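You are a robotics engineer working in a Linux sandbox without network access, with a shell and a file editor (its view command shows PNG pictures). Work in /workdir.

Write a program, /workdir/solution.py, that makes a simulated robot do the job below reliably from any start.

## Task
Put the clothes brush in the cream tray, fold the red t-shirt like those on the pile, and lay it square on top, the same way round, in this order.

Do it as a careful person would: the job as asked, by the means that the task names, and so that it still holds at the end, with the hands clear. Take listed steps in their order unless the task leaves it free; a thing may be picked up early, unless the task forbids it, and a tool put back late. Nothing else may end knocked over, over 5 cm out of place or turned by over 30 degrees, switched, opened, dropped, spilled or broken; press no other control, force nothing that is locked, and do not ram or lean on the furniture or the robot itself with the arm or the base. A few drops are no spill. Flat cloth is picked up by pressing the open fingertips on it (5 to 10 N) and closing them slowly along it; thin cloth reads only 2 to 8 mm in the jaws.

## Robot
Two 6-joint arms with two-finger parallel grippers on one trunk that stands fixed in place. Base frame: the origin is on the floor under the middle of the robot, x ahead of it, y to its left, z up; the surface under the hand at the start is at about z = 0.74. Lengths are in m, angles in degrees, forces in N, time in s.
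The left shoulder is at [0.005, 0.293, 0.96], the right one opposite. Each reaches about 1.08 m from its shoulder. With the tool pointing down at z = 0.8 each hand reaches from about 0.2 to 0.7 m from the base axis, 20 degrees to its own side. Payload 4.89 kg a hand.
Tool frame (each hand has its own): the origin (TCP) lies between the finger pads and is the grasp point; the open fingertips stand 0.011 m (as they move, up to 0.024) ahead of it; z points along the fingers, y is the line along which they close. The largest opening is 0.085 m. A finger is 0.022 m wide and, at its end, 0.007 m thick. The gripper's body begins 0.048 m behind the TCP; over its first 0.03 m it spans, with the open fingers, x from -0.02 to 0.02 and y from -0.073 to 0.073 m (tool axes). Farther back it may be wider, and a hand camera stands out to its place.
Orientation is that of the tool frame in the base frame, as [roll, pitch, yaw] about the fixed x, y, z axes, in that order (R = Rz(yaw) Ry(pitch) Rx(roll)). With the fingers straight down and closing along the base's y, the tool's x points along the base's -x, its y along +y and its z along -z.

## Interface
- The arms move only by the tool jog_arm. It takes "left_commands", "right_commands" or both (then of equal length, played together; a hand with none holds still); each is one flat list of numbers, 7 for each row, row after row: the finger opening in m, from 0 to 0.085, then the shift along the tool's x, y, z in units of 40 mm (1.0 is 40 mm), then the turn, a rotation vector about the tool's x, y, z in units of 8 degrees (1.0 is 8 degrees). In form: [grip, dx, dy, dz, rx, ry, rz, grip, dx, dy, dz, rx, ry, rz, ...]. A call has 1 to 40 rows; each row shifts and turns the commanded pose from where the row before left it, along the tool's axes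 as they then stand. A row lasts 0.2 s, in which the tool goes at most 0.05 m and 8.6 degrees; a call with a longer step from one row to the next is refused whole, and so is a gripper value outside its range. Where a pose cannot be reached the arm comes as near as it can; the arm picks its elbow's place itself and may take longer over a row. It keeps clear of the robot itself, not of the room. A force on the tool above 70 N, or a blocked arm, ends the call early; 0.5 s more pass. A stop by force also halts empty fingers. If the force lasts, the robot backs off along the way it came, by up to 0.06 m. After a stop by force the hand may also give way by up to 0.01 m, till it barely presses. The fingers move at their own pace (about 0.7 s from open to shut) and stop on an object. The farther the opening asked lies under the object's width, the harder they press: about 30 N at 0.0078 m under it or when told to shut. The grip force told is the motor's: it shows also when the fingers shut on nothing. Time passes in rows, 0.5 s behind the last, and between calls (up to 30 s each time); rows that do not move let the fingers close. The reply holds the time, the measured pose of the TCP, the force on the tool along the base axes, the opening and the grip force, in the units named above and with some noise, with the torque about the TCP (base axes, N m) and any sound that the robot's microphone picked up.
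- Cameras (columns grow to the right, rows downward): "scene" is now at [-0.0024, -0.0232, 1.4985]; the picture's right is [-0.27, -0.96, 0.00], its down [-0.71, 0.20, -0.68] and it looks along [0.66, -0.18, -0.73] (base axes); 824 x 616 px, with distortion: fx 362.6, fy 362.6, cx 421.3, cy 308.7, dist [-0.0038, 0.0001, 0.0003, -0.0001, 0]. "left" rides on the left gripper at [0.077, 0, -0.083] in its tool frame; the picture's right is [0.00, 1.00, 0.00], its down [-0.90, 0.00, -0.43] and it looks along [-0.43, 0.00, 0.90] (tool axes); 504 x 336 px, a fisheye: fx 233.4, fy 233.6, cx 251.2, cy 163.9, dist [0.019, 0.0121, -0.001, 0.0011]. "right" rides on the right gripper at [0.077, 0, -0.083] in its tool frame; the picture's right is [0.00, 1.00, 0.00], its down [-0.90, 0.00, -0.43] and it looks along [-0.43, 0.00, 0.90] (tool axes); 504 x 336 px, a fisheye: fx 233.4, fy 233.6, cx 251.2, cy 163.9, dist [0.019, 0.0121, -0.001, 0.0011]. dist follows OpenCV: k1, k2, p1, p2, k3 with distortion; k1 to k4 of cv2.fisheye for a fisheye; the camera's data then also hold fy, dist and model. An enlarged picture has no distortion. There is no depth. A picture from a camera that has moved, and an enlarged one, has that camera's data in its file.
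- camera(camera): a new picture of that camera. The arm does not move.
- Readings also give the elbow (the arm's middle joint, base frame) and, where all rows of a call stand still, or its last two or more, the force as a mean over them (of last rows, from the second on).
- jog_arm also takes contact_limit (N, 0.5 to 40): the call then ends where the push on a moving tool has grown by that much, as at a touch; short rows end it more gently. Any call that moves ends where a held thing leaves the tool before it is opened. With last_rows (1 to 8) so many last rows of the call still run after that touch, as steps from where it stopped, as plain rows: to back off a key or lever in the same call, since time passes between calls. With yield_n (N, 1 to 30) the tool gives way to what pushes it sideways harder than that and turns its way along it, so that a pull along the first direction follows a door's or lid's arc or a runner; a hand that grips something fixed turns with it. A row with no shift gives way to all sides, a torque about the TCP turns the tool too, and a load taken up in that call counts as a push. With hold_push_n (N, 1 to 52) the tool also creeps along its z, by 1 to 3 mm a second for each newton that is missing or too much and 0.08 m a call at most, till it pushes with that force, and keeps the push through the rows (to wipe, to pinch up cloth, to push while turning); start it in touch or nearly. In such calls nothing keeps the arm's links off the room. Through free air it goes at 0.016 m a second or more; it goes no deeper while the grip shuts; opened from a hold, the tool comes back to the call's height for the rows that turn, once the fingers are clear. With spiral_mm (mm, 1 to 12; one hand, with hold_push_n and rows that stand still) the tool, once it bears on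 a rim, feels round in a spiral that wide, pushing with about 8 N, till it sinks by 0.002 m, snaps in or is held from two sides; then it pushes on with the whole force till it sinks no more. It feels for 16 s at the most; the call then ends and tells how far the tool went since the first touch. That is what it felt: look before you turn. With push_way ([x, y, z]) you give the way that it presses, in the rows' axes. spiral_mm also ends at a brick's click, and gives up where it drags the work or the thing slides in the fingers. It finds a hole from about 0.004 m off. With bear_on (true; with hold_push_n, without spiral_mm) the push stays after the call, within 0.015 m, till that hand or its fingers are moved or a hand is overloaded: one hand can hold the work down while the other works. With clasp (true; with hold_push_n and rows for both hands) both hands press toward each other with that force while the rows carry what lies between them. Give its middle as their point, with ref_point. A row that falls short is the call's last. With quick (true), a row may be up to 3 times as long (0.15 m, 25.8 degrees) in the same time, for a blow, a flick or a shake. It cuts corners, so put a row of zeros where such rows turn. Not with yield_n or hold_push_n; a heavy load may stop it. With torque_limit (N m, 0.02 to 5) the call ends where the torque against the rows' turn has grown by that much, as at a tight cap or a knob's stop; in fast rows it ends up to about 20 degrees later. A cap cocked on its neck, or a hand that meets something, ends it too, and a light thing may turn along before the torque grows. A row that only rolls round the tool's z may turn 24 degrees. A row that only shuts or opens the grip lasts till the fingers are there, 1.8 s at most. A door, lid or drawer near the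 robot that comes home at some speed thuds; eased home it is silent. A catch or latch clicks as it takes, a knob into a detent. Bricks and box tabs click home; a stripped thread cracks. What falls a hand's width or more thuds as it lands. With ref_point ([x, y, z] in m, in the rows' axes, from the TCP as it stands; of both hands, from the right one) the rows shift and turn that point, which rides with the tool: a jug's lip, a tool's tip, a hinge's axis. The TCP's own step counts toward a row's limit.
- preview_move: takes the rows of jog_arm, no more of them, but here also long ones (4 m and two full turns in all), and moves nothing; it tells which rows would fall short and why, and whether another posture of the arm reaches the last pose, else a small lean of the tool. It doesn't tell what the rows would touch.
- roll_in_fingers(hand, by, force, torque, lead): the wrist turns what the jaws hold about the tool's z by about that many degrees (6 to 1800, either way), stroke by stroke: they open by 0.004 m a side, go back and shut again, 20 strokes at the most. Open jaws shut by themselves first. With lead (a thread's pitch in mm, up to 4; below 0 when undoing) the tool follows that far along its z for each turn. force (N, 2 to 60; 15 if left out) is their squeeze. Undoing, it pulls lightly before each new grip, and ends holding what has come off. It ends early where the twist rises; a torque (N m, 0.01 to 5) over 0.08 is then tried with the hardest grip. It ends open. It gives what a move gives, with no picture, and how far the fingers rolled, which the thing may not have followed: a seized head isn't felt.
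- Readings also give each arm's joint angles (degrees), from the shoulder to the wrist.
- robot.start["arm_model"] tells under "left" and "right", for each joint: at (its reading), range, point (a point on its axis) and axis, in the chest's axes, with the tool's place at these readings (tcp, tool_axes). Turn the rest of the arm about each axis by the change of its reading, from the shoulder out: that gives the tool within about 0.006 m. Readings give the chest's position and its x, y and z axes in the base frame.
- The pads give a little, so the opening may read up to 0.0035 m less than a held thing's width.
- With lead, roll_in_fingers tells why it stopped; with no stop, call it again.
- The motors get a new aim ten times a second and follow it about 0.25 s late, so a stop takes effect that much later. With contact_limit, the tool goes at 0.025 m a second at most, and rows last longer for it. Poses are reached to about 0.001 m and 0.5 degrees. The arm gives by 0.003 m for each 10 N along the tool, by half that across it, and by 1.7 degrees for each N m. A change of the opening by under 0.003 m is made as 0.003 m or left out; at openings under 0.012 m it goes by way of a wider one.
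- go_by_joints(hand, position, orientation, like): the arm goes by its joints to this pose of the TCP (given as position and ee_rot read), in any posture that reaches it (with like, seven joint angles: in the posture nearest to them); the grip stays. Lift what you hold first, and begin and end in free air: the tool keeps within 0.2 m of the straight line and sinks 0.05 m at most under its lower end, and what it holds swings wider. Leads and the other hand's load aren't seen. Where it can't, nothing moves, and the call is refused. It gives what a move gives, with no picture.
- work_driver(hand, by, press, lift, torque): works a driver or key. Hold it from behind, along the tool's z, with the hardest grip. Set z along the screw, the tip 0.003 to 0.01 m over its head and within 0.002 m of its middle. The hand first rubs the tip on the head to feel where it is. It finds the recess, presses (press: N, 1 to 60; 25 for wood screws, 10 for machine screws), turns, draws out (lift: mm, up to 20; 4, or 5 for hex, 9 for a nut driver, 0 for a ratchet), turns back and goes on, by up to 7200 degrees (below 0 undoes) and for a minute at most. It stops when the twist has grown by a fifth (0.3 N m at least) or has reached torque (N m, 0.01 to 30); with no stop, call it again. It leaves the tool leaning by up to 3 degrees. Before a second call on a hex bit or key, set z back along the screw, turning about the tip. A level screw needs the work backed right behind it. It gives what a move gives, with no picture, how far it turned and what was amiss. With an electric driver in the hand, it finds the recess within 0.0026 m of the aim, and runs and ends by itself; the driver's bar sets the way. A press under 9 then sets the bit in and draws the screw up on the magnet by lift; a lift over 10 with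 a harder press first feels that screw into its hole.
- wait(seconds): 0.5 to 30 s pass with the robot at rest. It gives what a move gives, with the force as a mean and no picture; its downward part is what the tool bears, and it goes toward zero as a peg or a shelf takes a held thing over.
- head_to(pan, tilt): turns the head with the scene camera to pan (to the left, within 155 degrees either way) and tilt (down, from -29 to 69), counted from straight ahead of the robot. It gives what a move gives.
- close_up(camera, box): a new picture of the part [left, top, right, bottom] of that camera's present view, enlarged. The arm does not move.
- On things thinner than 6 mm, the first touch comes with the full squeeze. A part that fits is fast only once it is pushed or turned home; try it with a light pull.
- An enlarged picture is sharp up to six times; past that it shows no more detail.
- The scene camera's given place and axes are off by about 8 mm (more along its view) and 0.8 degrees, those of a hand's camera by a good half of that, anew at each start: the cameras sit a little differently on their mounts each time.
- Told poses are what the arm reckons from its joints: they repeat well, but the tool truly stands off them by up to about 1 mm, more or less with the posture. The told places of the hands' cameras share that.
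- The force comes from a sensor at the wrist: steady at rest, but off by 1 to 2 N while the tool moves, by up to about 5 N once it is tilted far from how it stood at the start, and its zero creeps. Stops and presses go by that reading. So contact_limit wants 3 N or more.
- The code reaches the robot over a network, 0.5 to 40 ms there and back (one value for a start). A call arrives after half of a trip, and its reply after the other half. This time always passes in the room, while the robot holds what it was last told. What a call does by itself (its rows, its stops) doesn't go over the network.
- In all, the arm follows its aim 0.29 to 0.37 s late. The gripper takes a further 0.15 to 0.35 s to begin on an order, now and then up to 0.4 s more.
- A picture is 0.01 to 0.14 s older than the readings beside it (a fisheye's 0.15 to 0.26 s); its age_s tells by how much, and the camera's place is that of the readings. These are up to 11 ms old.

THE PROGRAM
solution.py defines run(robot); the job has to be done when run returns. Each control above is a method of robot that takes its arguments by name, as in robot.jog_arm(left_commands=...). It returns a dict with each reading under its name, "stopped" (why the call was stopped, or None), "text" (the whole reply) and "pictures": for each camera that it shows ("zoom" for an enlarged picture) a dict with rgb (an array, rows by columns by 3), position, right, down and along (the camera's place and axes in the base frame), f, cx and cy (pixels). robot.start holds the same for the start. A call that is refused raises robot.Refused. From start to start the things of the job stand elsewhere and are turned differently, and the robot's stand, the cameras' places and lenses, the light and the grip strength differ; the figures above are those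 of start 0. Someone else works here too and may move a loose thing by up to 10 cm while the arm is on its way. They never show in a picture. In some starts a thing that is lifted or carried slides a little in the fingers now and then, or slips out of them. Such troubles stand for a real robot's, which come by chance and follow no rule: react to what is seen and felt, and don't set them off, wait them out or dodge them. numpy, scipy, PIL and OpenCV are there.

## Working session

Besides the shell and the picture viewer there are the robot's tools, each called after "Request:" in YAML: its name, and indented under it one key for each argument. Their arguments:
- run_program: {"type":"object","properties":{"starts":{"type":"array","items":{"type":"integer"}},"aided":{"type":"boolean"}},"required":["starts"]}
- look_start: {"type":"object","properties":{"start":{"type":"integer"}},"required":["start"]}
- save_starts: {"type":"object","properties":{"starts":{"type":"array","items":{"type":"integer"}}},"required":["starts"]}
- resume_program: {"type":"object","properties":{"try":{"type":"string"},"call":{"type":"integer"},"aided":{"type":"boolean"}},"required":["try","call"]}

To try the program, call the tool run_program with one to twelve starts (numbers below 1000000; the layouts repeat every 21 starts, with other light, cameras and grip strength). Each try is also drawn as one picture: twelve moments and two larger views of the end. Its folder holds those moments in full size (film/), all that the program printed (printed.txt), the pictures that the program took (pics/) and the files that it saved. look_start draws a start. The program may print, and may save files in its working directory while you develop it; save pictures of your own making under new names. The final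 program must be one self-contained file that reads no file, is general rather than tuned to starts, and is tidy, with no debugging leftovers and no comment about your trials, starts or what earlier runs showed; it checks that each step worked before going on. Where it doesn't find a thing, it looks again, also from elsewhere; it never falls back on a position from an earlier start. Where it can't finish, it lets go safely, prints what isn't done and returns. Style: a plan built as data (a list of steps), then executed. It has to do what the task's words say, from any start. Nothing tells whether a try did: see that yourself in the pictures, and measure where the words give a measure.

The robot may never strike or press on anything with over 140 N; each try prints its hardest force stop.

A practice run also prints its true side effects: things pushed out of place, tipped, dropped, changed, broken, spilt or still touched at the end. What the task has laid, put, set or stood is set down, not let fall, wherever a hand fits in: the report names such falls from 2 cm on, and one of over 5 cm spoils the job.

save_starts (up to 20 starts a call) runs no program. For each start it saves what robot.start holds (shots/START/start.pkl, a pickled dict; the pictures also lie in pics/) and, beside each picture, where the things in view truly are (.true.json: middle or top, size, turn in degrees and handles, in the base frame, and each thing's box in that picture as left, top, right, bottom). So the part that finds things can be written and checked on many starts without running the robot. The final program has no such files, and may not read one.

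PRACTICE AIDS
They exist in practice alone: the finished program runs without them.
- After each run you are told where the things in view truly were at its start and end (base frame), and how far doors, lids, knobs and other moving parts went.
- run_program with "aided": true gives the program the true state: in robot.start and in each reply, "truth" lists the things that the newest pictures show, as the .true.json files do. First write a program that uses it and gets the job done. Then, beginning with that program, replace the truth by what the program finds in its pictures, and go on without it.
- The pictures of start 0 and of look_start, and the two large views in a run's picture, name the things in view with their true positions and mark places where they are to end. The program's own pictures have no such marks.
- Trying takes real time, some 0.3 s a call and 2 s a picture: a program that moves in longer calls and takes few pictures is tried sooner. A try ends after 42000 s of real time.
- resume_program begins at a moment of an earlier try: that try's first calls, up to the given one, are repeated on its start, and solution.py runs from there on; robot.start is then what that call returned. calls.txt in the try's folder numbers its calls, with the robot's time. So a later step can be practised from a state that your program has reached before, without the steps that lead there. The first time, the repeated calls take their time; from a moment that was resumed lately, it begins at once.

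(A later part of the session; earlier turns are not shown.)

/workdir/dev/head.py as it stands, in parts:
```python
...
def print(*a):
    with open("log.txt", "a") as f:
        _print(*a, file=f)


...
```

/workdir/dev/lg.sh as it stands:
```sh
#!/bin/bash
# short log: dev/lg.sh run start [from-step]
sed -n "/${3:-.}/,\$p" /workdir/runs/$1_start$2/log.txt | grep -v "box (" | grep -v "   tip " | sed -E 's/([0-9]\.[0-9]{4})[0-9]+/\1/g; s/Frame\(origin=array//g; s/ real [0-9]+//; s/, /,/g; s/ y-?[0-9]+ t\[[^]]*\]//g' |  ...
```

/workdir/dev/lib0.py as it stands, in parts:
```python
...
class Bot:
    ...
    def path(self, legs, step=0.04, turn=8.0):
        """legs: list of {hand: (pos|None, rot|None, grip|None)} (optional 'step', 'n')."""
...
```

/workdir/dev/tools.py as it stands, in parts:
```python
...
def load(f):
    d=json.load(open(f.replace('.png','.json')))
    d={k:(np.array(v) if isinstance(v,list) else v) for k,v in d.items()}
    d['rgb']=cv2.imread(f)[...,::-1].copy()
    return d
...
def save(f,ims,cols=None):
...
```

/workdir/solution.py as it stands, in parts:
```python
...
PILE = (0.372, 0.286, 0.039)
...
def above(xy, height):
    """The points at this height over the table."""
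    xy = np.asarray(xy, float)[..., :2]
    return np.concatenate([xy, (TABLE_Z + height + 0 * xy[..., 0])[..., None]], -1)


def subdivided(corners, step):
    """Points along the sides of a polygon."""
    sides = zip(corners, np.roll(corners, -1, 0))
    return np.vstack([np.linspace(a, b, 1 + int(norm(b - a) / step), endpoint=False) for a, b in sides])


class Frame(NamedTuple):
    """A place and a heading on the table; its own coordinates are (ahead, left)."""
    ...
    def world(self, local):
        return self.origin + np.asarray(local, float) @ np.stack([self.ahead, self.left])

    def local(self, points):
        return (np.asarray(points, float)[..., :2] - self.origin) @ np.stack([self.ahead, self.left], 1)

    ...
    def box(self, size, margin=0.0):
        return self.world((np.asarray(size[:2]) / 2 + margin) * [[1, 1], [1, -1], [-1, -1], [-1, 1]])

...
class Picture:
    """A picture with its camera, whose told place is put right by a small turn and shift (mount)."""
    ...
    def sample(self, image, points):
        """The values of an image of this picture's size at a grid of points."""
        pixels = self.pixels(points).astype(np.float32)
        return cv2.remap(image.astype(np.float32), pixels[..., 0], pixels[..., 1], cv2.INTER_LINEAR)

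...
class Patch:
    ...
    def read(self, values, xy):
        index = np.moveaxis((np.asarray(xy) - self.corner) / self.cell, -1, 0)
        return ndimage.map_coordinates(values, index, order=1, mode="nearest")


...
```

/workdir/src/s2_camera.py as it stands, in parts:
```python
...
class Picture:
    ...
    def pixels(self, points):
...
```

```bash
cd /workdir && for s in 13 4 5; do echo "#### $s"; sh dev/lg.sh 025 $s "== open_out" | sed -E 's/\| l .*//' | grep -v "^rough\|site\|sleeves\|^top" | cut -c1-200 | awk '/^hang|diag hold|diag laid|sleeve hold|half hold|side hold/{print; getline; next} {print}'; done
```

```text
#### 13
== open_out 48.9
hang 0.488 t 68.6 
pinch {'left': (-61,0,'z -0.0001',4.5,0.0064,16.6)} 76.0
hang 0.704 t 92.5 
pinch {'right': (82,0,'z 0.0010',8.1,0.0048,30.2)} 98.7
taut 0.695 T 1.7 106.4
diag hold t 106.4 
diag laid t 117.3 
   fit 0.020 shift -0.042 [0.606 0.225] [ 0.045 -0.229] [[-0.0259,0.3486],[0.3627,0.0508]] seen [0.081 0.168 0.239 0.299 0.378 0.352 0.323 0.286 0.254 0.128]
== lay_flat 117.3
pinch {'left': (-37,40,'z -0.0006',5.0,0.0048,29.0),'right': (-23,0,'z -0.0010',5.4,0.0035,29.3)} 127.0
taut 0.456 T 4.0 133.3
sleeve hold t 133.3 
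flat laid t 143.4 
     truth [[0.563,0.195,0.743],[0.598,-0.243,0.742],[1.031,-0.238,0.763],[1.118,0.231,0.741],[1.01,0.024,0.751]] 0.74 0.794 
   squared ([ 0.565,-0.022]),yaw=0.4184) edge [ 0.006 -0.001  0.001 -0.002  0.     0.     0.    -0.001  0.001 -0.001] sides [[0.219,0.223,0.229,0.234,0.2370,0.2390],[0.2350,0.2370,0.234,0.229,0.224,0.
print 127 [[0.4157,0.4232,0.4310],[5.3145e-05,0.0300,0.0575]]
== fold_in_half 143.4
pinch {'left': (-90,0,'z -0.0011',5.4,0.0044,6.6),'right': (90,0,'z -0.0004',6.0,0.0044,8.8)} 152.5
taut 0.481 T 3.9 157.8
half hold w 0.481 T 3.9 t 157.8 
   squared ([ 0.555,-0.037]),yaw=5.8599) edge [ 0.001  0.    -0.001  0.     0.    -0.001  0.     0.     0.001  0.005] sides [[0.2360,0.234,0.233],[0.2360,0.225,0.232]]
print 617 [[0.1262,0.1837,0.2045],[-0.0697,-0.0022,0.0684]]
halved t 169.2 
     truth [[0.277,0.189,0.005],[0.252,-0.227,0.001],[0.26,-0.33,0.024],[0.233,0.263,0.001],[0.374,0.004,0.002]] 0.54 0.781 [[0.311,0.228],[0.01,0.235],[0.002,-0.251],[0.256,-0.338]]
== draw_pile_near 169.2
   box [0.377 0.291] contrast 0.70 ([ 0.752,-0.474]),yaw=-14.0)
push right 0.156 76.0 30.0 cost 4
STOPPED 178.8 stopped in row 3 (right hand): the held thing left the tool; the commanded pose is now the measured one ['stopped in row 3 (right hand): the held thing left the tool; the commanded pose 
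   box [0.377 0.291] contrast 0.61 ([ 0.785,-0.327]),yaw=-9.5)
== fold_onto_pile 182.5
pinch {'left': (6,10,'z 0.0020',4.8,0.0073,13.1),'right': (6,10,'z 0.0020',4.6,0.0048,29.5)} 190.1
taut 0.252 T 2.6 192.6
side hold w 0.252 T 5.2 t 196.4 
first t 205.0 
     truth [[0.097,0.092,0.05],[0.031,-0.002,0.045],[0.038,0.06,0.04],[0.05,-0.047,0.047],[0.187,0.004,0.041]] 0.3 0.829 [[-0.196,0.13],[-0.208,-0.117],[0.156,-0.129],[0.168,0.127]]
== top_view 221.8
true pile ([ 0.799,-0.321]),yaw=-9.0) mine ([ 0.795,-0.329]),yaw=-9.5)
end t 226.5 
     truth [[0.091,0.059,0.047],[0.018,-0.013,0.044],[0.036,0.049,0.04],[0.046,-0.061,0.045],[0.177,-0.007,0.041]] 0.31 0.823 [[-0.194,0.127],[-0.216,-0.126],[0.149,-0.141],[0.157,0.128]]
== push_pile_back 226.5
   box [0.396 0.31 ] contrast 0.79 ([ 0.791,-0.327]),yaw=-11.0)
push right -0.146 79.0 20.0 cost 15
   box [0.396 0.31 ] contrast 0.78 ([ 0.745,-0.48 ]),yaw=-13.0)
The brush is in the tray,and the shirt lies folded on the pile.
#### 4
== open_out 69.0
hang 0.520 t 101.1 
pinch {'left': (-56,0,'z 0.0010',6.3,0.0044,36.5)} 107.9
hang 0.720 t 124.2 
pinch {'right': (88,0,'z 0.0010',5.1,0.0064,12.7)} 131.9
taut 0.658 T 2.9 138.8
diag hold t 138.8 
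diag laid t 149.0 
   fit 0.029 shift -0.118 [0.504 0.324] [ 0.024 -0.117] [[0.1156,0.3396],[0.4842,0.0049]] seen [0.068 0.16  0.303 0.413 0.396 0.379 0.351 0.321 0.255 0.207]
== lay_flat 149.0
pinch {'left': (-51,40,'z 0.0011',6.4,0.0044,4.7),'right': (-12,0,'z -0.0004',4.6,0.0039,10.9)} 156.6
taut 0.499 T 2.8 163.3
sleeve hold t 163.3 
flat laid t 173.3 
     truth [[0.545,0.169,0.746],[0.59,-0.248,0.742],[1.015,-0.251,0.759],[1.099,0.231,0.76],[0.994,-0.004,0.748]] 0.76 0.79 
   squared ([ 0.551,-0.046]),yaw=1.6644) edge [ 0.006 -0.001 -0.002 -0.001  0.001 -0.001  0.     0.002  0.    -0.001] sides [[0.219,0.223,0.228,0.233,0.2360,0.241],[0.227,0.234,0.232,0.229,0.223,0.221
print 114 [[0.4062,0.4152,0.4227],[-0.0045,0.0255,0.0533]]
== fold_in_half 173.3
pinch {'left': (-88,0,'z 0.0000',6.1,0.0039,9.7),'right': (92,0,'z 0.0000',5.0,0.0037,36.8)} 180.7
taut 0.477 T 4.3 185.7
half hold w 0.477 T 4.3 t 185.7 
   squared ([ 0.53 ,-0.061]),yaw=3.4548) edge [ 0.     0.001  0.     0.    -0.001  0.     0.     0.     0.     0.003] sides [[0.242,0.24,0.2370],[0.241,0.24,0.24]]
print 652 [[0.1328,0.1897,0.2116],[-0.0638,0.0066,0.0751]]
halved t 196.7 
     truth [[0.272,0.181,0.002],[0.273,-0.233,0.002],[0.28,-0.263,0.016],[0.246,0.242,0.001],[0.382,-0.004,0.002]] 0.55 0.778 [[0.016,0.238],[0.008,-0.25],[0.272,-0.304],[0.281,0.287]]
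== draw_pile_near 196.7
   box [0.377 0.291] contrast 0.79 ([ 0.818,-0.556]),yaw=-3.0)
push right 0.319 -93.0 20.0 cost 10
   box [0.377 0.291] contrast 0.60 ([ 0.836,-0.232]),yaw=1.0)
== fold_onto_pile 216.2
pinch {'left': (3,10,'z 0.0020',6.1,0.0071,16.6),'right': (3,10,'z 0.0020',4.4,0.0071,16.5)} 223.1
taut 0.247 T 3.0 225.5
side hold w 0.247 T 4.1 t 229.0 
first t 239.4 
     truth [[0.101,0.095,0.045],[0.045,-0.018,0.044],[0.053,0.038,0.04],[0.061,-0.042,0.047],[0.19,0.015,0.028]] 0.31 0.83 [[-0.193,0.129],[-0.187,-0.128],[0.162,-0.141],[0.177,0.147]]
== top_view 257.3
true pile ([ 0.845,-0.229]),yaw=2.0) mine ([ 0.846,-0.232]),yaw=1.0)
end t 262.1 
     truth [[0.095,0.081,0.045],[0.028,-0.016,0.044],[0.045,0.04,0.04],[0.059,-0.051,0.045],[0.136,-0.016,0.042]] 0.3 0.832 [[-0.184,0.138],[-0.204,-0.129],[0.151,-0.149],[0.165,0.133]]
== push_pile_back 262.1
   box [0.396 0.31 ] contrast 0.80 ([ 0.838,-0.229]),yaw=1.0)
push right -0.329 91.0 0.0 cost 34
   box [0.396 0.31 ] contrast 0.74 ([ 0.826,-0.568]),yaw=1.5)
The brush is in the tray,and the shirt lies folded on the pile.
#### 5
== open_out 46.9
hang 0.484 t 71.6 
pinch {'left': (-58,0,'z 0.0010',5.9,0.0067,14.4)} 78.3
hang 0.728 t 94.4 
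pinch {'right': (98,0,'z 0.0002',6.3,0.0036,4.4)} 101.7
taut 0.735 T 1.6 110.3
diag hold t 110.3 
diag laid t 120.7 
   fit 0.022 shift -0.067 [0.606 0.225] [ 0.021 -0.23 ] [[-0.0260,0.3679],[0.3685,0.0684]] seen [0.009 0.122 0.207 0.293 0.349 0.33  0.308 0.273 0.246 0.152]
== lay_flat 120.7
pinch {'left': (40,40,'z 0.0001',4.4,0.0063,14.1),'right': (-16,10,'z -0.0000',4.8,0.0053,5.9)} 128.8
taut 0.456 T 2.9 135.7
sleeve hold t 135.7 
flat laid t 147.0 
     truth [[0.538,0.307,0.742],[0.461,-0.115,0.755],[0.908,-0.12,0.77],[1.052,0.248,0.75],[0.924,0.114,0.747]] 0.7 0.791 
   squared ([0.479,0.129]),yaw=-6.8724) edge [ 0.006  0.002 -0.001 -0.001  0.002  0.     0.    -0.001  0.004  0.021] sides [[0.187,0.2050,0.219,0.225,0.229,0.23],[0.241,0.232,0.226,0.219,0.21,0.2040]]
print 114 [[0.4007,0.4111,0.4235],[0.0152,0.0361,0.0676]]
== fold_in_half 147.0
pinch {'left': (-97,0,'z 0.0000',7.7,0.0057,18.5),'right': (83,0,'z 0.0000',5.9,0.004,8.0)} 154.0
taut 0.453 T 4.3 159.1
half hold w 0.453 T 4.3 t 159.1 
   squared ([0.422,0.134]),yaw=6.9033) edge [ 0.003  0.002  0.    -0.001 -0.001 -0.001 -0.001  0.001  0.006  0.011] sides [[0.234,0.2370,0.2380],[0.2380,0.2370,0.2380]]
print 646 [[0.1201,0.1747,0.1967],[-0.0512,0.0148,0.0861]]
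halved t 171.3 
     truth [[0.271,0.175,0.002],[0.261,-0.247,0.001],[0.244,-0.327,0.006],[0.259,0.206,0.006],[0.362,0.003,0.002]] 0.52 0.773 [[0.277,0.242],[0.021,0.214],[0.015,-0.255],[0.231,-0.349]]
== draw_pile_near 171.3
   box [0.377 0.291] contrast 0.80 ([ 0.626,-0.343]),yaw=-11.75)
== fold_onto_pile 173.2
pinch {'left': (7,10,'z 0.0020',8.0,0.0067,8.0),'right': (7,20,'z 0.0020',6.0,0.0057,17.1)} 181.7
taut 0.268 T 4.0 184.3
side hold w 0.268 T 1.5 t 187.9 
first t 198.7 
     truth [[0.099,0.096,0.043],[0.041,0.037,0.044],[0.041,0.074,0.04],[0.052,-0.042,0.051],[0.181,0.001,0.041]] 0.29 0.841 [[-0.179,0.134],[-0.192,-0.114],[0.163,-0.133],[0.164,0.144]]
== top_view 215.7
true pile ([ 0.635,-0.343]),yaw=-11.0) mine ([ 0.635,-0.345]),yaw=-11.75)
end t 221.4 
     truth [[0.101,0.081,0.045],[0.022,0.043,0.05],[0.05,0.074,0.04],[0.045,-0.05,0.046],[0.176,-0.006,0.041]] 0.3 0.837 [[-0.176,0.134],[-0.197,-0.115],[0.165,-0.127],[0.163,0.141]]
== push_pile_back 221.4
   box [0.396 0.31 ] contrast 0.80 ([ 0.63 ,-0.341]),yaw=-11.25)
The brush is in the tray,and the shirt lies folded on the pile.
```

```bash
cd /workdir && for s in 13 4 5; do ls runs/025_start$s/pics/*.png | tail -22 | xargs -n1 basename | tr '\n' ' '; echo; done; cat dev/crop.py
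```

```text
078_zoom.png 087_scene.png 092_zoom.png 093_scene.png 103_scene.png 108_zoom.png 109_scene.png 117_scene.png 122_zoom.png 123_scene.png 125_zoom.png 130_zoom.png 138_scene.png 140_zoom.png 141_right.png 142_scene.png 149_zoom.png 151_zoom.png 152_scene.png 153_scene.png 155_zoom.png 160_zoom.png 
101_zoom.png 109_scene.png 114_zoom.png 115_scene.png 123_scene.png 128_zoom.png 129_scene.png 136_scene.png 141_zoom.png 142_scene.png 144_zoom.png 150_zoom.png 158_scene.png 161_zoom.png 162_right.png 163_scene.png 170_zoom.png 172_zoom.png 173_scene.png 174_scene.png 176_zoom.png 181_zoom.png 
072_right.png 075_scene.png 076_zoom.png 086_scene.png 091_zoom.png 092_scene.png 101_scene.png 106_zoom.png 107_scene.png 114_scene.png 119_zoom.png 120_scene.png 122_zoom.png 130_scene.png 134_zoom.png 135_right.png 136_scene.png 143_zoom.png 145_zoom.png 146_scene.png 147_scene.png 148_zoom.png 
"""crop.py out cols width files: each picture is cropped round its red pixels (largest blobs)"""
import sys, cv2, numpy as np
sys.path.insert(0,'/workdir/dev')
from scipy import ndimage
out, cols, w = sys.argv[1], int(sys.argv[2]), int(sys.argv[3]); ims=[]
for f in sys.argv[4:]:
    im=cv2.imread(f); b,g,r=np.moveaxis(np.log(cv2.GaussianBlur(im.astype(np.float32),(0,0),1)+4),2,0)
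    m=ndimage.binary_opening((r-g-1.2*np.maximum(g-b,0)>0.5)&(r>np.log(30)),iterations=3); m[:,:100]&=im.shape[1]!=824
    l,n=ndimage.label(m); s=np.bincount(l.ravel()); s[0]=0; m=np.isin(l,np.nonzero(s>0.3*s.max())[0])
    ys,xs=np.nonzero(m); c=np.array([xs.min()+xs.max(),ys.min()+ys.max()])/2; h=max(np.ptp(xs)*0.75,np.ptp(ys))/2*1.15
    k=w*0.75/2/h; o=cv2.warpAffine(cv2.GaussianBlur(im,(0,0),max(0.01,0.35/k-0.2)),np.array([[k,0,w/2-k*c[0]],[0,k,w*0.375-k*c[1]]]),(w,int(w*0.75)),flags=cv2.INTER_CUBIC)
    o=(255*(o/255.)**0.75).astype(np.uint8)
    cv2.putText(o,f.replace('/pics/',':').replace('.png','').split('/')[-1][-22:],(2,11),0,0.4,(0,255,255),1); ims.append(o[...,::-1])
import tools; tools.save(out,ims,cols)
```

```bash
cd /workdir/runs && python3 ../dev/crop.py /tmp/m.png 4 390 025_start13/pics/{092,108,122,149}_zoom.png 025_start4/pics/{101,114,128,170}_zoom.png 025_start5/pics/{091,106,119,143}_zoom.png
```

```text
(no output)
```

View /tmp/m.png

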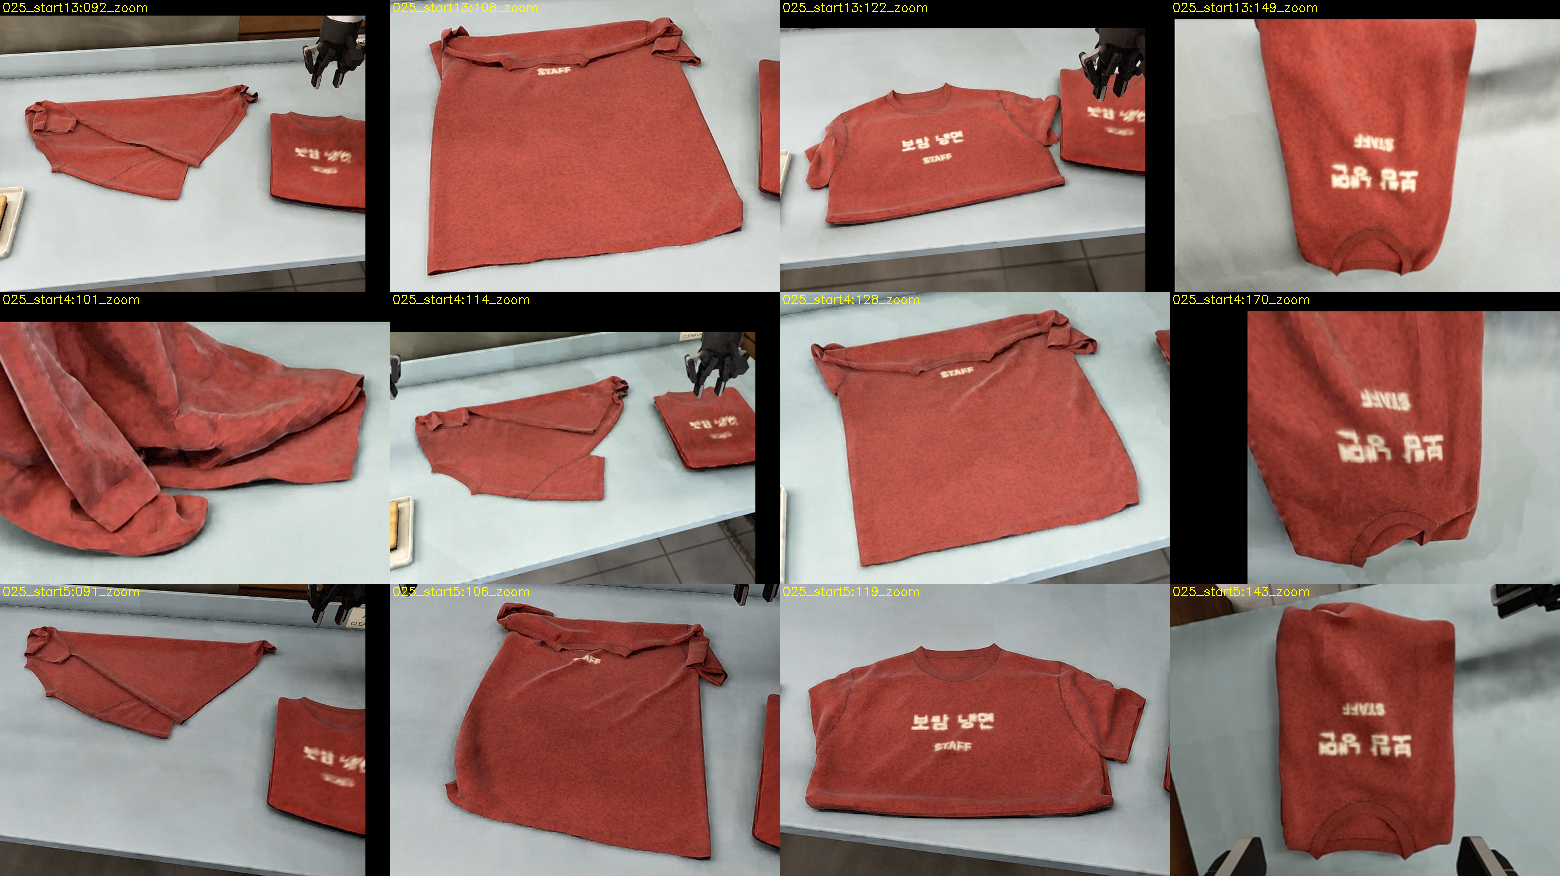

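```bash
cd /workdir && for s in 3 6; do echo "#### $s"; sh dev/lg.sh 025 $s "== open_out" | sed -E 's/\| l .*//' | grep -v "^rough\|sleeves\|^top" | cut -c1-200 | awk '/^hang|diag hold|diag laid|sleeve hold|side hold/{print; getline; next} {print}'; done; grep -h "half hold\|^failed" runs/025_start{8,3,6}/log.txt | cut -c1-300; head -c 600 runs/025_start8/calls.txt
```

```text
#### 3
== open_out 51.0
   site 6 ([ 0.565,-0.024]),yaw=-61.25)
hang 0.524 t 75.4 
pinch {'left': (-57,0,'z 0.0001',6.3,0.004,28.3)} 83.9
   site 11 ([ 0.563,-0.114]),yaw=58.75)
hang 0.688 t 99.9 
pinch {'right': (91,0,'z 0.0010',5.2,0.0064,13.9)} 106.1
   site 6 ([ 0.565,-0.024]),yaw=-61.25)
hang 0.688 t 123.2 
pinch {'left': (-42,0,'z 0.0001',6.0,0.0044,28.8)} 131.2
   site 41 ([ 0.595,-0.04 ]),yaw=-0.625)
taut 0.676 T 2.8 139.4
diag hold t 139.4 
diag laid t 150.4 
   fit 0.023 shift -0.084 [ 0.523 -0.337] [0.023 0.15 ] [[-0.4704,-0.0084],[-0.1121,0.3234]] seen [0.034 0.154 0.22  0.441 0.42  0.398 0.366 0.333 0.255 0.183]
== lay_flat 150.4
   site 30 ([ 0.429,-0.066]),yaw=-0.625)
pinch {'left': (-57,40,'z -0.0006',5.2,0.004,4.9),'right': (-21,0,'z -0.0012',5.6,0.0036,29.2)} 160.2
taut 0.481 T 2.6 166.8
sleeve hold t 166.8 
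flat laid t 178.1 
     truth [[0.477,0.074,0.742],[0.532,-0.331,0.747],[0.987,-0.342,0.756],[0.925,0.21,0.748],[0.964,-0.055,0.746]] 0.76 0.777 
   squared ([ 0.499,-0.132]),yaw=5.2945) edge [ 0.011  0.002 -0.005 -0.006 -0.002 -0.001  0.     0.001  0.    -0.001] sides [[0.211,0.215,0.217,0.221,0.225,0.231],[0.197,0.209,0.221,0.23,0.231,0.23]]
print 192 [[0.4152,0.4259,0.4675],[-0.0153,0.0243,0.0795]]
== fold_in_half 178.1
   site 160 ([ 0.547,-0.144]),yaw=9.375)
pinch {'left': (-85,0,'z -0.0011',5.6,0.0044,8.4),'right': (95,0,'z -0.0006',6.6,0.0032,28.5)} 186.5
taut 0.473 T 3.4 191.8
half hold w 0.473 T 3.4 t 191.8 
     truth [[0.97,0.133,0.869],[1.047,-0.291,0.873],[1.112,-0.302,0.916],[0.977,0.178,0.909],[1.028,-0.062,0.819]] 0.09 1.172 
STOPPED 198.2 None []
Could not fold it in half: a move with the shirt was cut short (out of reach)
failed t 198.2 
     truth [[0.798,0.098,0.741],[0.866,-0.314,0.742],[0.87,-0.374,0.754],[0.742,0.125,0.741],[0.922,-0.078,0.742]] 0.51 0.792 
   site 3 ([ 0.58 ,-0.025]),yaw=0)
== open_out 211.4
pinch {'right': (-39,0,'z 0.0013',8.7,0.0076,25.6)} 248.7
   site 6 ([ 0.565,-0.024]),yaw=-61.25)
hang 0.604 t 263.8 
pinch {'left': (-57,0,'z 0.0010',6.0,0.0044,29.3)} 270.7
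   site 11 ([ 0.563,-0.114]),yaw=58.75)
hang 0.728 t 287.9 
pinch {'right': (38,0,'z -0.0000',6.6,0.004,6.0)} 295.2
   site 41 ([ 0.595,-0.04 ]),yaw=-0.625)
taut 0.766 T 2.4 304.1
diag hold t 304.1 
diag laid t 313.9 
   fit 0.018 shift -0.083 [ 0.538 -0.334] [0.021 0.218] [[-0.4404,-0.0092],[-0.0986,0.3544]] seen [0.    0.077 0.162 0.39  0.378 0.374 0.345 0.314 0.23  0.096]
== lay_flat 313.9
   site 30 ([ 0.429,-0.066]),yaw=-0.625)
pinch {'left': (-45,40,'z 0.0004',4.9,0.0048,7.5),'right': (-2,0,'z 0.0001',6.9,0.0044,7.3)} 322.1
taut 0.500 T 1.8 329.9
sleeve hold t 329.9 
flat laid t 342.5 
     truth [[0.498,-0.328,0.744],[0.517,0.141,0.742],[1.052,0.185,0.763],[0.955,-0.324,0.762],[0.956,-0.082,0.746]] 0.77 0.779 
   squared ([ 0.497,-0.078]),yaw=-3.1380) edge [ 0.001  0.001 -0.001 -0.001  0.     0.     0.     0.     0.001  0.004] sides [[0.23,0.23,0.232,0.233,0.232,0.234],[0.2370,0.24,0.234,0.231,0.228,0.226]]
print 0 0
Could not lay it flat,face up: the shirt lies face down
failed t 342.5 
     truth [[0.498,-0.328,0.744],[0.517,0.141,0.742],[1.052,0.185,0.763],[0.955,-0.324,0.762],[0.956,-0.082,0.746]] 0.77 0.779 
Not done: open the shirt out; lay it flat,face up; fold it in half; bring the pile within reach of both hands; fold the shirt's sides under and lay it on the pile; photo; push the pile back to its pla
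#### 6
== open_out 44.3
   site 25 ([0.695,0.042]),yaw=-51.0)
hang 0.476 t 66.7 
pinch {'left': (-15,0,'z 0.0000',4.3,0.004,27.5)} 75.2
   site 18 ([ 0.69 ,-0.002]),yaw=59.0)
hang 0.740 t 91.0 
pinch {'right': (55,0,'z 0.0000',5.5,0.0048,4.6)} 98.3
   site 227 ([ 0.593,-0.068]),yaw=2.0)
taut 0.780 T 2.1 108.3
diag hold t 108.3 
diag laid t 118.3 
   fit 0.026 shift -0.076 [ 0.538 -0.334] [0.045 0.229] [[-0.4276,-0.0278],[-0.0978,0.3573]] seen [0.034 0.063 0.163 0.389 0.374 0.356 0.329 0.293 0.228 0.083]
== lay_flat 118.3
   site 113 ([0.544,0.043]),yaw=-3.0)
pinch {'left': (-56,40,'z -0.0000',5.5,0.0032,28.2),'right': (-8,0,'z 0.0004',5.4,0.0036,27.9)} 127.4
taut 0.506 T 2.0 134.1
sleeve hold t 134.1 
flat laid t 144.7 
     truth [[0.575,0.193,0.747],[0.566,-0.238,0.742],[1.02,-0.227,0.763],[1.041,0.332,0.755],[1.007,0.015,0.746]] 0.76 0.783 
   squared ([ 0.565,-0.003]),yaw=-1.1181) edge [ 0.006  0.001  0.     0.    -0.001 -0.001  0.     0.001  0.003  0.003] sides [[0.2080,0.218,0.227,0.231,0.232,0.234],[0.214,0.223,0.229,0.229,0.228,0.22
print 130 [[0.4111,0.4189,0.4263],[-0.0053,0.0262,0.0538]]
== fold_in_half 144.7
   site 231 ([ 0.555,-0.003]),yaw=-3.0)
pinch {'left': (-91,0,'z -0.0009',4.9,0.0044,5.3),'right': (89,0,'z -0.0006',5.6,0.0044,9.5)} 153.5
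taut 0.475 T 4.6 158.7
half hold w 0.475 T 4.6 t 158.7 
     truth [[1.026,0.174,0.881],[1.006,-0.257,0.875],[1.065,-0.292,0.911],[1.049,0.246,0.917],[1.045,-0.023,0.812]] 0.1 1.171 
STOPPED 164.4 stopped in row 24 (right hand): the force on the tool passed its limit at 75 N (the readings are from after the stop); t ['stopped in row 24 (right hand): the force on the tool passed it
Could not fold it in half: a move with the shirt was cut short (stopped in row 24 (right hand): the force on the tool passed its limit at 75 N (the readings are from after the stop); the commanded pos
failed t 164.4 
     truth [[0.845,0.182,0.742],[0.819,-0.258,0.742],[0.82,-0.219,0.77],[0.79,0.246,0.745],[0.936,-0.024,0.742]] 0.5 0.786 
   site 14 ([ 0.714,-0.065]),yaw=0)
== open_out 176.9
pinch {'right': (121,0,'z 0.0011',8.7,0.0088,16.4)} 218.9
   site 25 ([0.695,0.042]),yaw=-51.0)
hang 0.716 t 232.8 
pinch {'left': (-70,0,'z 0.0010',6.3,0.004,27.6)} 239.2
   site 18 ([ 0.69 ,-0.002]),yaw=59.0)
hang 0.692 t 256.1 
pinch {'right': (38,0,'z -0.0019',6.5,0.004,27.4)} 264.5
   site 25 ([0.695,0.042]),yaw=-51.0)
hang 0.680 t 281.4 
pinch {'left': (-39,0,'z 0.0010',5.0,0.0036,27.8)} 288.6
   site 227 ([ 0.593,-0.068]),yaw=2.0)
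taut 0.711 T 1.4 296.8
diag hold t 296.8 
diag laid t 306.8 
   fit 0.047 shift -0.074 [0.023 0.173] [ 0.538 -0.334] [[0.4562,0.0070],[0.0995,-0.3314]] seen [0.074 0.06  0.325 0.365 0.395 0.414 0.43  0.212 0.137 0.063]
== lay_flat 306.8
   site 113 ([0.544,0.043]),yaw=-3.0)
pinch {'left': (18,0,'z 0.0002',4.7,0.0068,9.1),'right': (47,40,'z -0.0001',5.4,0.0044,28.0)} 315.7
taut 0.486 T 3.2 322.1
sleeve hold t 322.1 
flat laid t 332.4 
     truth [[0.582,-0.169,0.747],[0.59,0.286,0.742],[1.063,0.313,0.763],[1.045,-0.257,0.779],[1.011,0.025,0.748]] 0.73 0.781 
   squared ([0.583,0.044]),yaw=-0.1375) edge [-0.002  0.    -0.002 -0.002  0.     0.     0.     0.    -0.001 -0.002] sides [[0.243,0.2370,0.232,0.228,0.224,0.222],[0.225,0.227,0.23,0.23,0.233,0.2370]]
print 0 0
Could not lay it flat,face up: the shirt lies face down
failed t 332.4 
     truth [[0.582,-0.169,0.747],[0.59,0.286,0.742],[1.063,0.313,0.763],[1.045,-0.257,0.779],[1.011,0.025,0.748]] 0.73 0.781 
Not done: open the shirt out; lay it flat,face up; fold it in half; bring the pile within reach of both hands; fold the shirt's sides under and lay it on the pile; photo; push the pile back to its pla
half hold w 0.486 T -0.0 t 167.2 real 1619 | l [0.938, 0.276, 1.17] y-88 t[32.0, -0.0] F[-2.2, 0.5, -0.3] o0.0 g21.6 | r [0.955, -0.209, 1.169] y92 t[40.0, 0.0] F[0.0, 0.5, -1.0] o0.0043 g3.2
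failed t 172.7 real 1726 | l [0.497, 0.252, 0.775] y-88 t[6.0, 1.0] F[0.1, -0.4, -0.2] o0.0 g21.9 | r [0.514, -0.216, 0.774] y92 t[14.0, 1.0] F[0.4, -0.3, 0.5] o0.0043 g3.1
failed t 337.3 real 4044 | l [0.659, 0.421, 1.018] y0 t[1.0, -0.0] F[0.9, -0.1, -0.5] o0.0401 g0.0 | r [0.809, -0.288, 1.021] y10 t[0.0, -0.0] F[0.2, -0.2, -0.4] o0.0401 g0.0
half hold w 0.473 T 3.4 t 191.8 real 2071 | l [0.963, 0.166, 1.171] y-81 t[48.0, -0.0] F[0.8, -1.6, -5.1] o0.004 g6.9 | r [1.04, -0.3, 1.17] y100 t[56.0, 8.0] F[-1.4, 5.0, 1.0] o0.0032 g28.5
failed t 198.2 real 2172 | l [0.53, 0.087, 0.772] y-81 t[38.0, 6.0] F[0.5, 0.4, -3.2] o0.004 g6.1 | r [0.613, -0.368, 0.8] y100 t[26.0, 5.0] F[10.6, -5.5, 58.9] o0.0032 g28.2
failed t 342.5 real 3705 | l [0.808, 0.289, 1.019] y-10 t[0.0, -0.0] F[0.4, 0.3, -0.4] o0.0404 g0.0 | r [0.623, -0.214, 1.139] y20 t[1.0, -0.0] F[-0.8, -0.6, -1.4] o0.0404 g0.1
half hold w 0.475 T 4.6 t 158.7 real 1666 | l [1.026, 0.21, 1.17] y-93 t[64.0, -1.0] F[2.1, -4.9, -1.7] o0.0044 g4.7 | r [1.001, -0.264, 1.172] y87 t[48.0, 0.0] F[-1.2, 4.5, -0.4] o0.004 g7.7
failed t 164.4 real 1775 | l [0.587, 0.226, 0.778] y-93 t[36.0, -2.0] F[0.9, -1.9, -0.5] o0.004 g4.1 | r [0.568, -0.236, 0.796] y87 t[25.0, -3.0] F[-0.8, 1.6, 0.3] o0.0028 g27.6
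failed t 332.4 real 3574 | l [0.82, 0.419, 1.021] y-0 t[0.0, 0.0] F[0.6, 0.4, -0.3] o0.04 g0.1 | r [0.774, -0.16, 1.02] y20 t[0.0, 0.0] F[0.4, -0.8, -0.5] o0.04 g0.2
1 0.1 s camera
2 1.5 s head_to
3 1.6 s camera
4 3.5 s jog_arm
5 3.5 s close_up
6 3.7 s close_up
7 3.8 s close_up
8 7.0 s jog_arm
9 7.0 s close_up
10 7.1 s close_up
11 8.6 s jog_arm
12 12.1 s jog_arm
13 12.1 s close_up
14 12.2 s close_up
15 13.7 s jog_arm
16 16.7 s jog_arm
17 18.1 s head_to
18 18.2 s camera
19 18.2 s close_up
20 20.7 s jog_arm
21 22.6 s head_to
22 22.6 s camera
23 22.6 s close_up
24 24.4 s jog_arm
25 24.4 s close_up
26 26.3 s head_to
27 26.3 s camera
28 26.3 s close_up
29 28.5 s jog_arm
30 30.1 s head_to
31 30.1 s camera
32 30.1 s close_up
33 32.3 s jog_arm
34 32.3 s camera
35 
```

```bash
cd /workdir && grep -h "^top" runs/025_start{13,4,5}/log.txt | sed -E 's/([0-9]\.[0-9]{3})[0-9]+/\1/g'; cat runs/025_start5/pics/143_zoom.json | head -c 700; echo; ls runs/025_start5 runs/025_start5/pics | tail -12; python3 - <<'EOF'
import json,glob
f=sorted(glob.glob('/workdir/shots/5/pics/*scene.true.json'))[0]
for t in json.load(open(f)) if isinstance(json.load(open(f)),list) else json.load(open(f)).values():
    print(json.dumps(t)[:900])
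EOF
cat dev/t_find.py | head -30; cat dev/tools.py | head -60
```

```text
top [0.333, 0.353, 0.373, 0.37, 0.365, 0.374, 0.362, 0.342, 0.329]
top [0.334, 0.349, 0.372, 0.381, 0.374, 0.378, 0.373, 0.350, 0.333]
top [0.308, 0.329, 0.351, 0.356, 0.356, 0.364, 0.353, 0.334, 0.323]
{"position": [0.6425, -0.3458, 1.2063], "right": [0.2008, 0.9796, -0.0016], "down": [0.9755, -0.1998, 0.0925], "along": [0.0904, -0.0201, -0.9957], "f": 250.7, "cx": 250.0, "cy": 306.5, "age_s": 0.205}
136_scene.json
136_scene.png
143_zoom.json
143_zoom.png
145_zoom.json
145_zoom.png
146_scene.json
146_scene.png
147_scene.json
147_scene.png
148_zoom.json
148_zoom.png
0.0
[{"name": "clothes brush", "centre": [0.608, -0.27, 0.794], "size": [0.042, 0.13, 0.03], "yaw": -90.0, "tilt": 0, "foot_top_z": [0.779, 0.809], "box": [595, 331, 620, 381]}, {"name": "staff tray", "top": [0.552, 0.564, 0.744], "size": [0.094, 0.184], "yaw": -91.0}, {"name": "red t-shirt", "centre": [0.681, 0.138, 0.781], "corners": [[0.672, 0.258, 0.751], [0.535, 0.148, 0.753], [0.692, 0.025, 0.769], [0.819, 0.168, 0.742]], "top_z": 0.881, "own_corners": [[0.538, 0.15, 0.742], [0.677, 0.156, 0.741], [0.614, 0.044, 0.743], [0.595, 0.2, 0.741]], "lies_open": 0.13, "neck": [0.819, 0.161, 0.749], "box": [401, 272, 486, 356]}, {"name": "cream tray", "centre": [0.552, 0.564, 0.751], "size": [0.1, 0.19, 0.022], "yaw": -91.0, "tilt": 0, "foot_top_z": [0.74, 0.762], "box": [246, 291, 313, 352]}, {"name": "folded red t-shirt", "centre": [0.635, -0.343, 0.769], "size": [0.286, 0.372, 0.02], "yaw": 
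import sys, os, json, glob, numpy as np
sys.path.insert(0,'/workdir/dev'); os.chdir('/tmp')
import tools
G={}; exec(open('/workdir/solution.py').read(),G); globals().update({k:v for k,v in G.items() if k not in('print',)})
Ls=json.load(open('/workdir/dev/layouts.json'))
def mount(s):
    l=[l for l in open(f'/workdir/data/021/{s}/log.txt') if l.startswith('mount')][0]; return np.array(eval(l[6:l.index(']')+1]))
def pic(s,n):
    d=tools.load(glob.glob(f'/workdir/data/021/{s}/pics/{n}*.png')[0]); return Picture(d,mount(s) if 'zoom' in n or 'scene' in n else np.zeros(6))
def table(s):
    L=Ls[str(s)]; return Frame(np.zeros(2),L['a']).moved(L['d']+0.4,L['v0']-0.75)
def last(n=1): return [l.split('contrast')[1].split()[0] for l in open('log.txt').read().split('\n')[-n-1:-1]]
if __name__=='__main__':
  for s,n,t in [(0,'276',(0.708,-0.323,7)),(1,'171',(.761,-.302,1)),(1,'175',(.756,-.396,-2)),(19,'167',(.609,-.39,-1)),(19,'170',(.598,-.444,-4)),(2,'138',(.656,-.353,-6)),(0,'287',(.772,-.70,3))]:
    T=Frame(np.array(t[:2]),t[2]); p=pic(s,n+'_zoom')
    print(s,n,*[(top,T.local(f.origin),f.yaw-T.yaw,last()) for top in(0.065,0.075) for f in [find_pile(p,table(s),T.origin,top)]])
  for f in sorted(glob.glob('/workdir/data/021/13/pics/0[34]*png')):
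    n=f.split('/')[-1][:-4]; print(n,find_brush(pic(13,n),table(13),0.03),last(2))
  for n in ['073','078','107','111','163','169']: print(n,find_tray(pic(0,n+'_zoom'),table(0)),last())
  for s,n in [(2,'040'),(2,'042'),(1,'059'),(19,'055')]: print(s,find_tray(pic(s,n+'_zoom'),table(s)),last(),Ls[str(s)]['tray'])
import sys, json, pickle, glob
import numpy as np, cv2
sys.path.insert(0,'/workdir/dev')
from lib0 import project, plan_view, red
def load(f):
    d=json.load(open(f.replace('.png','.json')))
    d={k:(np.array(v) if isinstance(v,list) else v) for k,v in d.items()}
    d['rgb']=cv2.imread(f)[...,::-1].copy()
    return d
def gridview(f,z,x0,x1,y0,y1,res=0.001,grid=0.1):
    v=plan_view(load(f),z,x0,x1,y0,y1,res)
    o=v.copy()
    for x in np.arange(np.ceil(x0/grid)*grid,x1,grid):
        r=int((x1-x)/res); cv2.line(o,(0,r),(o.shape[1],r),(255,255,0),1); cv2.putText(v,'%.1f'%x,(2,r),0,0.4,(0,0,0),1)
    for y in np.arange(np.ceil(y0/grid)*grid,y1,grid):
        c=int((y1-y)/res); cv2.line(o,(c,0),(c,o.shape[0]),(255,255,0),1); cv2.putText(v,'%.1f'%y,(c,12),0,0.4,(0,0,0),1)
    return cv2.addWeighted(v,0.7,o,0.3,0)
def save(f,ims,cols=None):
    if isinstance(ims,list):
        cols=cols or len(ims)
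        h=max(i.shape[0] for i in ims); w=max(i.shape[1] for i in ims)
        W=np.zeros((h*((len(ims)+cols-1)//cols),w*cols,3),np.uint8)
        for k,i in enumerate(ims): W[(k//cols)*h:(k//cols)*h+i.shape[0],(k%cols)*w:(k%cols)*w+i.shape[1]]=i
        ims=W
    cv2.imwrite(f,ims[...,::-1])
```

```bash
cd /workdir && cat > dev/plan.py <<'EOF'
"""plan.py run start:pic ... : rectified views in the true pile frame (from the log), pile outline and +-2.5 cm"""
import sys, os, re, glob, numpy as np, cv2
sys.path.insert(0,'/workdir/dev'); os.chdir('/tmp')
import tools
G={}; exec(open('/workdir/solution.py').read(),G); globals().update({k:v for k,v in G.items() if k not in('print',)})
from numpy import array
def log(run,s): return open(f'/workdir/data/{run}/{s}/log.txt').read()
def mount(run,s): return np.array(eval(re.search(r'^mount (\[.*?\])',log(run,s),re.M)[1]))
def pic(run,s,n):
    d=tools.load(glob.glob(f'/workdir/data/{run}/{s}/pics/{n}*.png')[0]); return Picture(d,mount(run,s) if d['position'][2]>1.45 and abs(d['position'][0])<0.1 else np.zeros(6))
def true_pile(run,s): return eval(re.findall(r'true pile (Frame.*?) mine',log(run,s))[-1])
def view(p,F,h=0.058,cell=0.00125,tag=''):
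    a,l=np.meshgrid(np.arange(0.24,-0.24,-cell),np.arange(0.19,-0.19,-cell),indexing='ij')
    g=above(F.world(np.stack([a,l],-1)),h)
    im=np.stack([p.sample(p.data['rgb'][...,c],g) for c in range(3)],-1); im=(255*(im/255.)**0.75).astype(np.uint8).copy()
    for m,c in((0,(0,255,0)),(0.025,(0,0,255)),(-0.025,(0,0,255))):
        q=subdivided(F.local(F.box(PILE,m)),0.006)
        for x,y in q: cv2.circle(im,(int((0.19-y)/cell),int((0.24-x)/cell)),0,c,-1)
    cv2.putText(im,tag,(2,11),0,0.4,(0,0,0),1)
    return im
if __name__=='__main__':
    run=sys.argv[1]; ims=[]
    for a in sys.argv[2:]:
        s,n=a.split(':'); ims.append(view(pic(run,s,n),true_pile(run,s),tag=a))
    tools.save('/tmp/m.png',ims,min(len(ims),5 if len(ims)!=6 else 3))
EOF
python3 dev/plan.py 025 13:151 4:172 5:145 5:143 13:149
```

```text
(no output)
```

View /tmp/m.png

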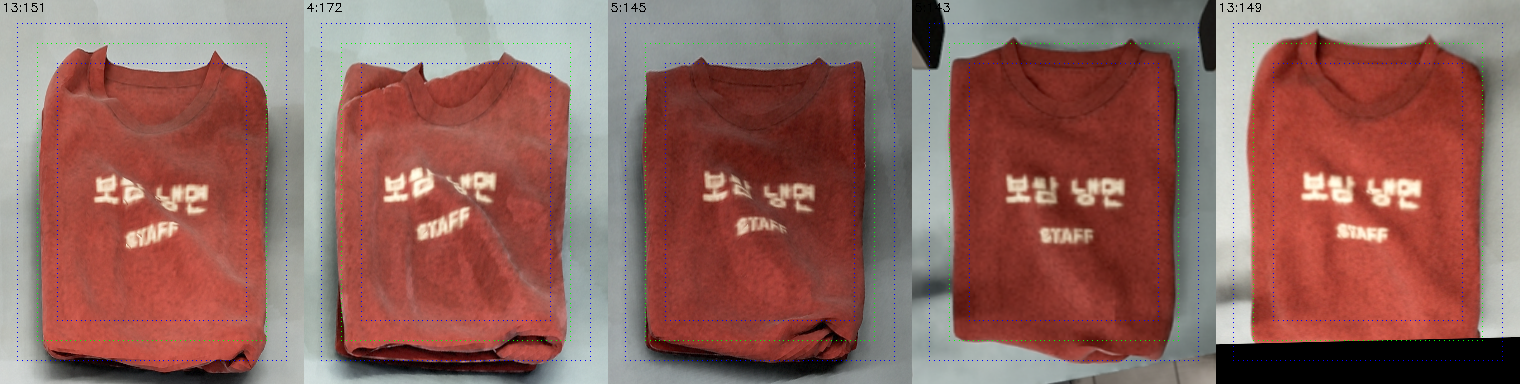

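```bash
cd /workdir/runs && python3 - <<'EOF'
import cv2, numpy as np, sys
sys.path.insert(0,'/workdir/dev')
from plan import *
ims=[]
for s,n,P in [(13,'138',None),(4,'158',None),(5,'130',None)]:
    L=log('025',s); l=[x for x in L.split('\n') if x.startswith('side hold')][0]; c=np.array(eval(re.search(r'\| l (\[.*?\])',l)[1]))
    print(l[:230]); print(L.split(l)[1].split('\n')[1])
    p=pic('025',s,n+'_scene'); q=p.pixels(c+[0.1,0,-0.25]); M=np.array([[1.5,0,150-1.5*q[0]],[0,1.5,260-1.5*q[1]]])
    ims.append((255*(cv2.warpAffine(p.data['rgb'],M,(300,450),flags=cv2.INTER_CUBIC)/255.)**0.7).astype(np.uint8))
tools.save('/tmp/m.png',ims,3)
EOF
```

```text
side hold w 0.252 T 5.2 t 196.4 real 2117 | l [0.58, -0.112, 1.31] y6 t[17.0, -15.0] F[3.7, 2.4, -1.3] o0.0064 g11.6 | r [0.827, -0.086, 1.311] y6 t[26.0, 41.0] F[-6.5, -0.4, -0.1] o0.0048 g29.3
     truth [[0.289, -0.062, 0.509], [0.255, -0.02, 0.166], [0.269, -0.1, 0.082], [0.24, -0.03, 0.382], [0.363, -0.064, 0.427]] 0.1 1.312 [[0.385, -0.033], [0.017, -0.041], [0.046, -0.155], [0.357, -0.101]]
side hold w 0.247 T 4.1 t 229.0 real 2122 | l [0.55, -0.132, 1.309] y4 t[18.0, -15.0] F[4.8, -0.1, -1.6] o0.0069 g14.9 | r [0.794, -0.116, 1.31] y3 t[26.0, 24.0] F[-3.4, -0.2, -0.9] o0.0071 g16.1
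     truth [[0.29, -0.067, 0.504], [0.278, -0.06, 0.168], [0.281, -0.116, 0.088], [0.251, -0.049, 0.369], [0.362, -0.026, 0.429]] 0.09 1.315 [[0.376, -0.013], [0.026, -0.048], [0.046, -0.147], [0.356, -0.09]]
side hold w 0.268 T 1.5 t 187.9 real 1934 | l [0.444, 0.077, 1.309] y7 t[10.0, 1.0] F[1.4, 0.3, -1.8] o0.0061 g6.7 | r [0.708, 0.106, 1.309] y7 t[28.0, 26.0] F[-1.6, -0.2, -0.4] o0.0053 g14.8
     truth [[0.283, -0.055, 0.517], [0.23, -0.017, 0.134], [0.246, -0.107, 0.073], [0.231, -0.05, 0.378], [0.365, -0.076, 0.427]] 0.1 1.313 [[0.387, -0.067], [0.016, -0.036], [0.026, -0.161], [0.374, -0.098]]
```

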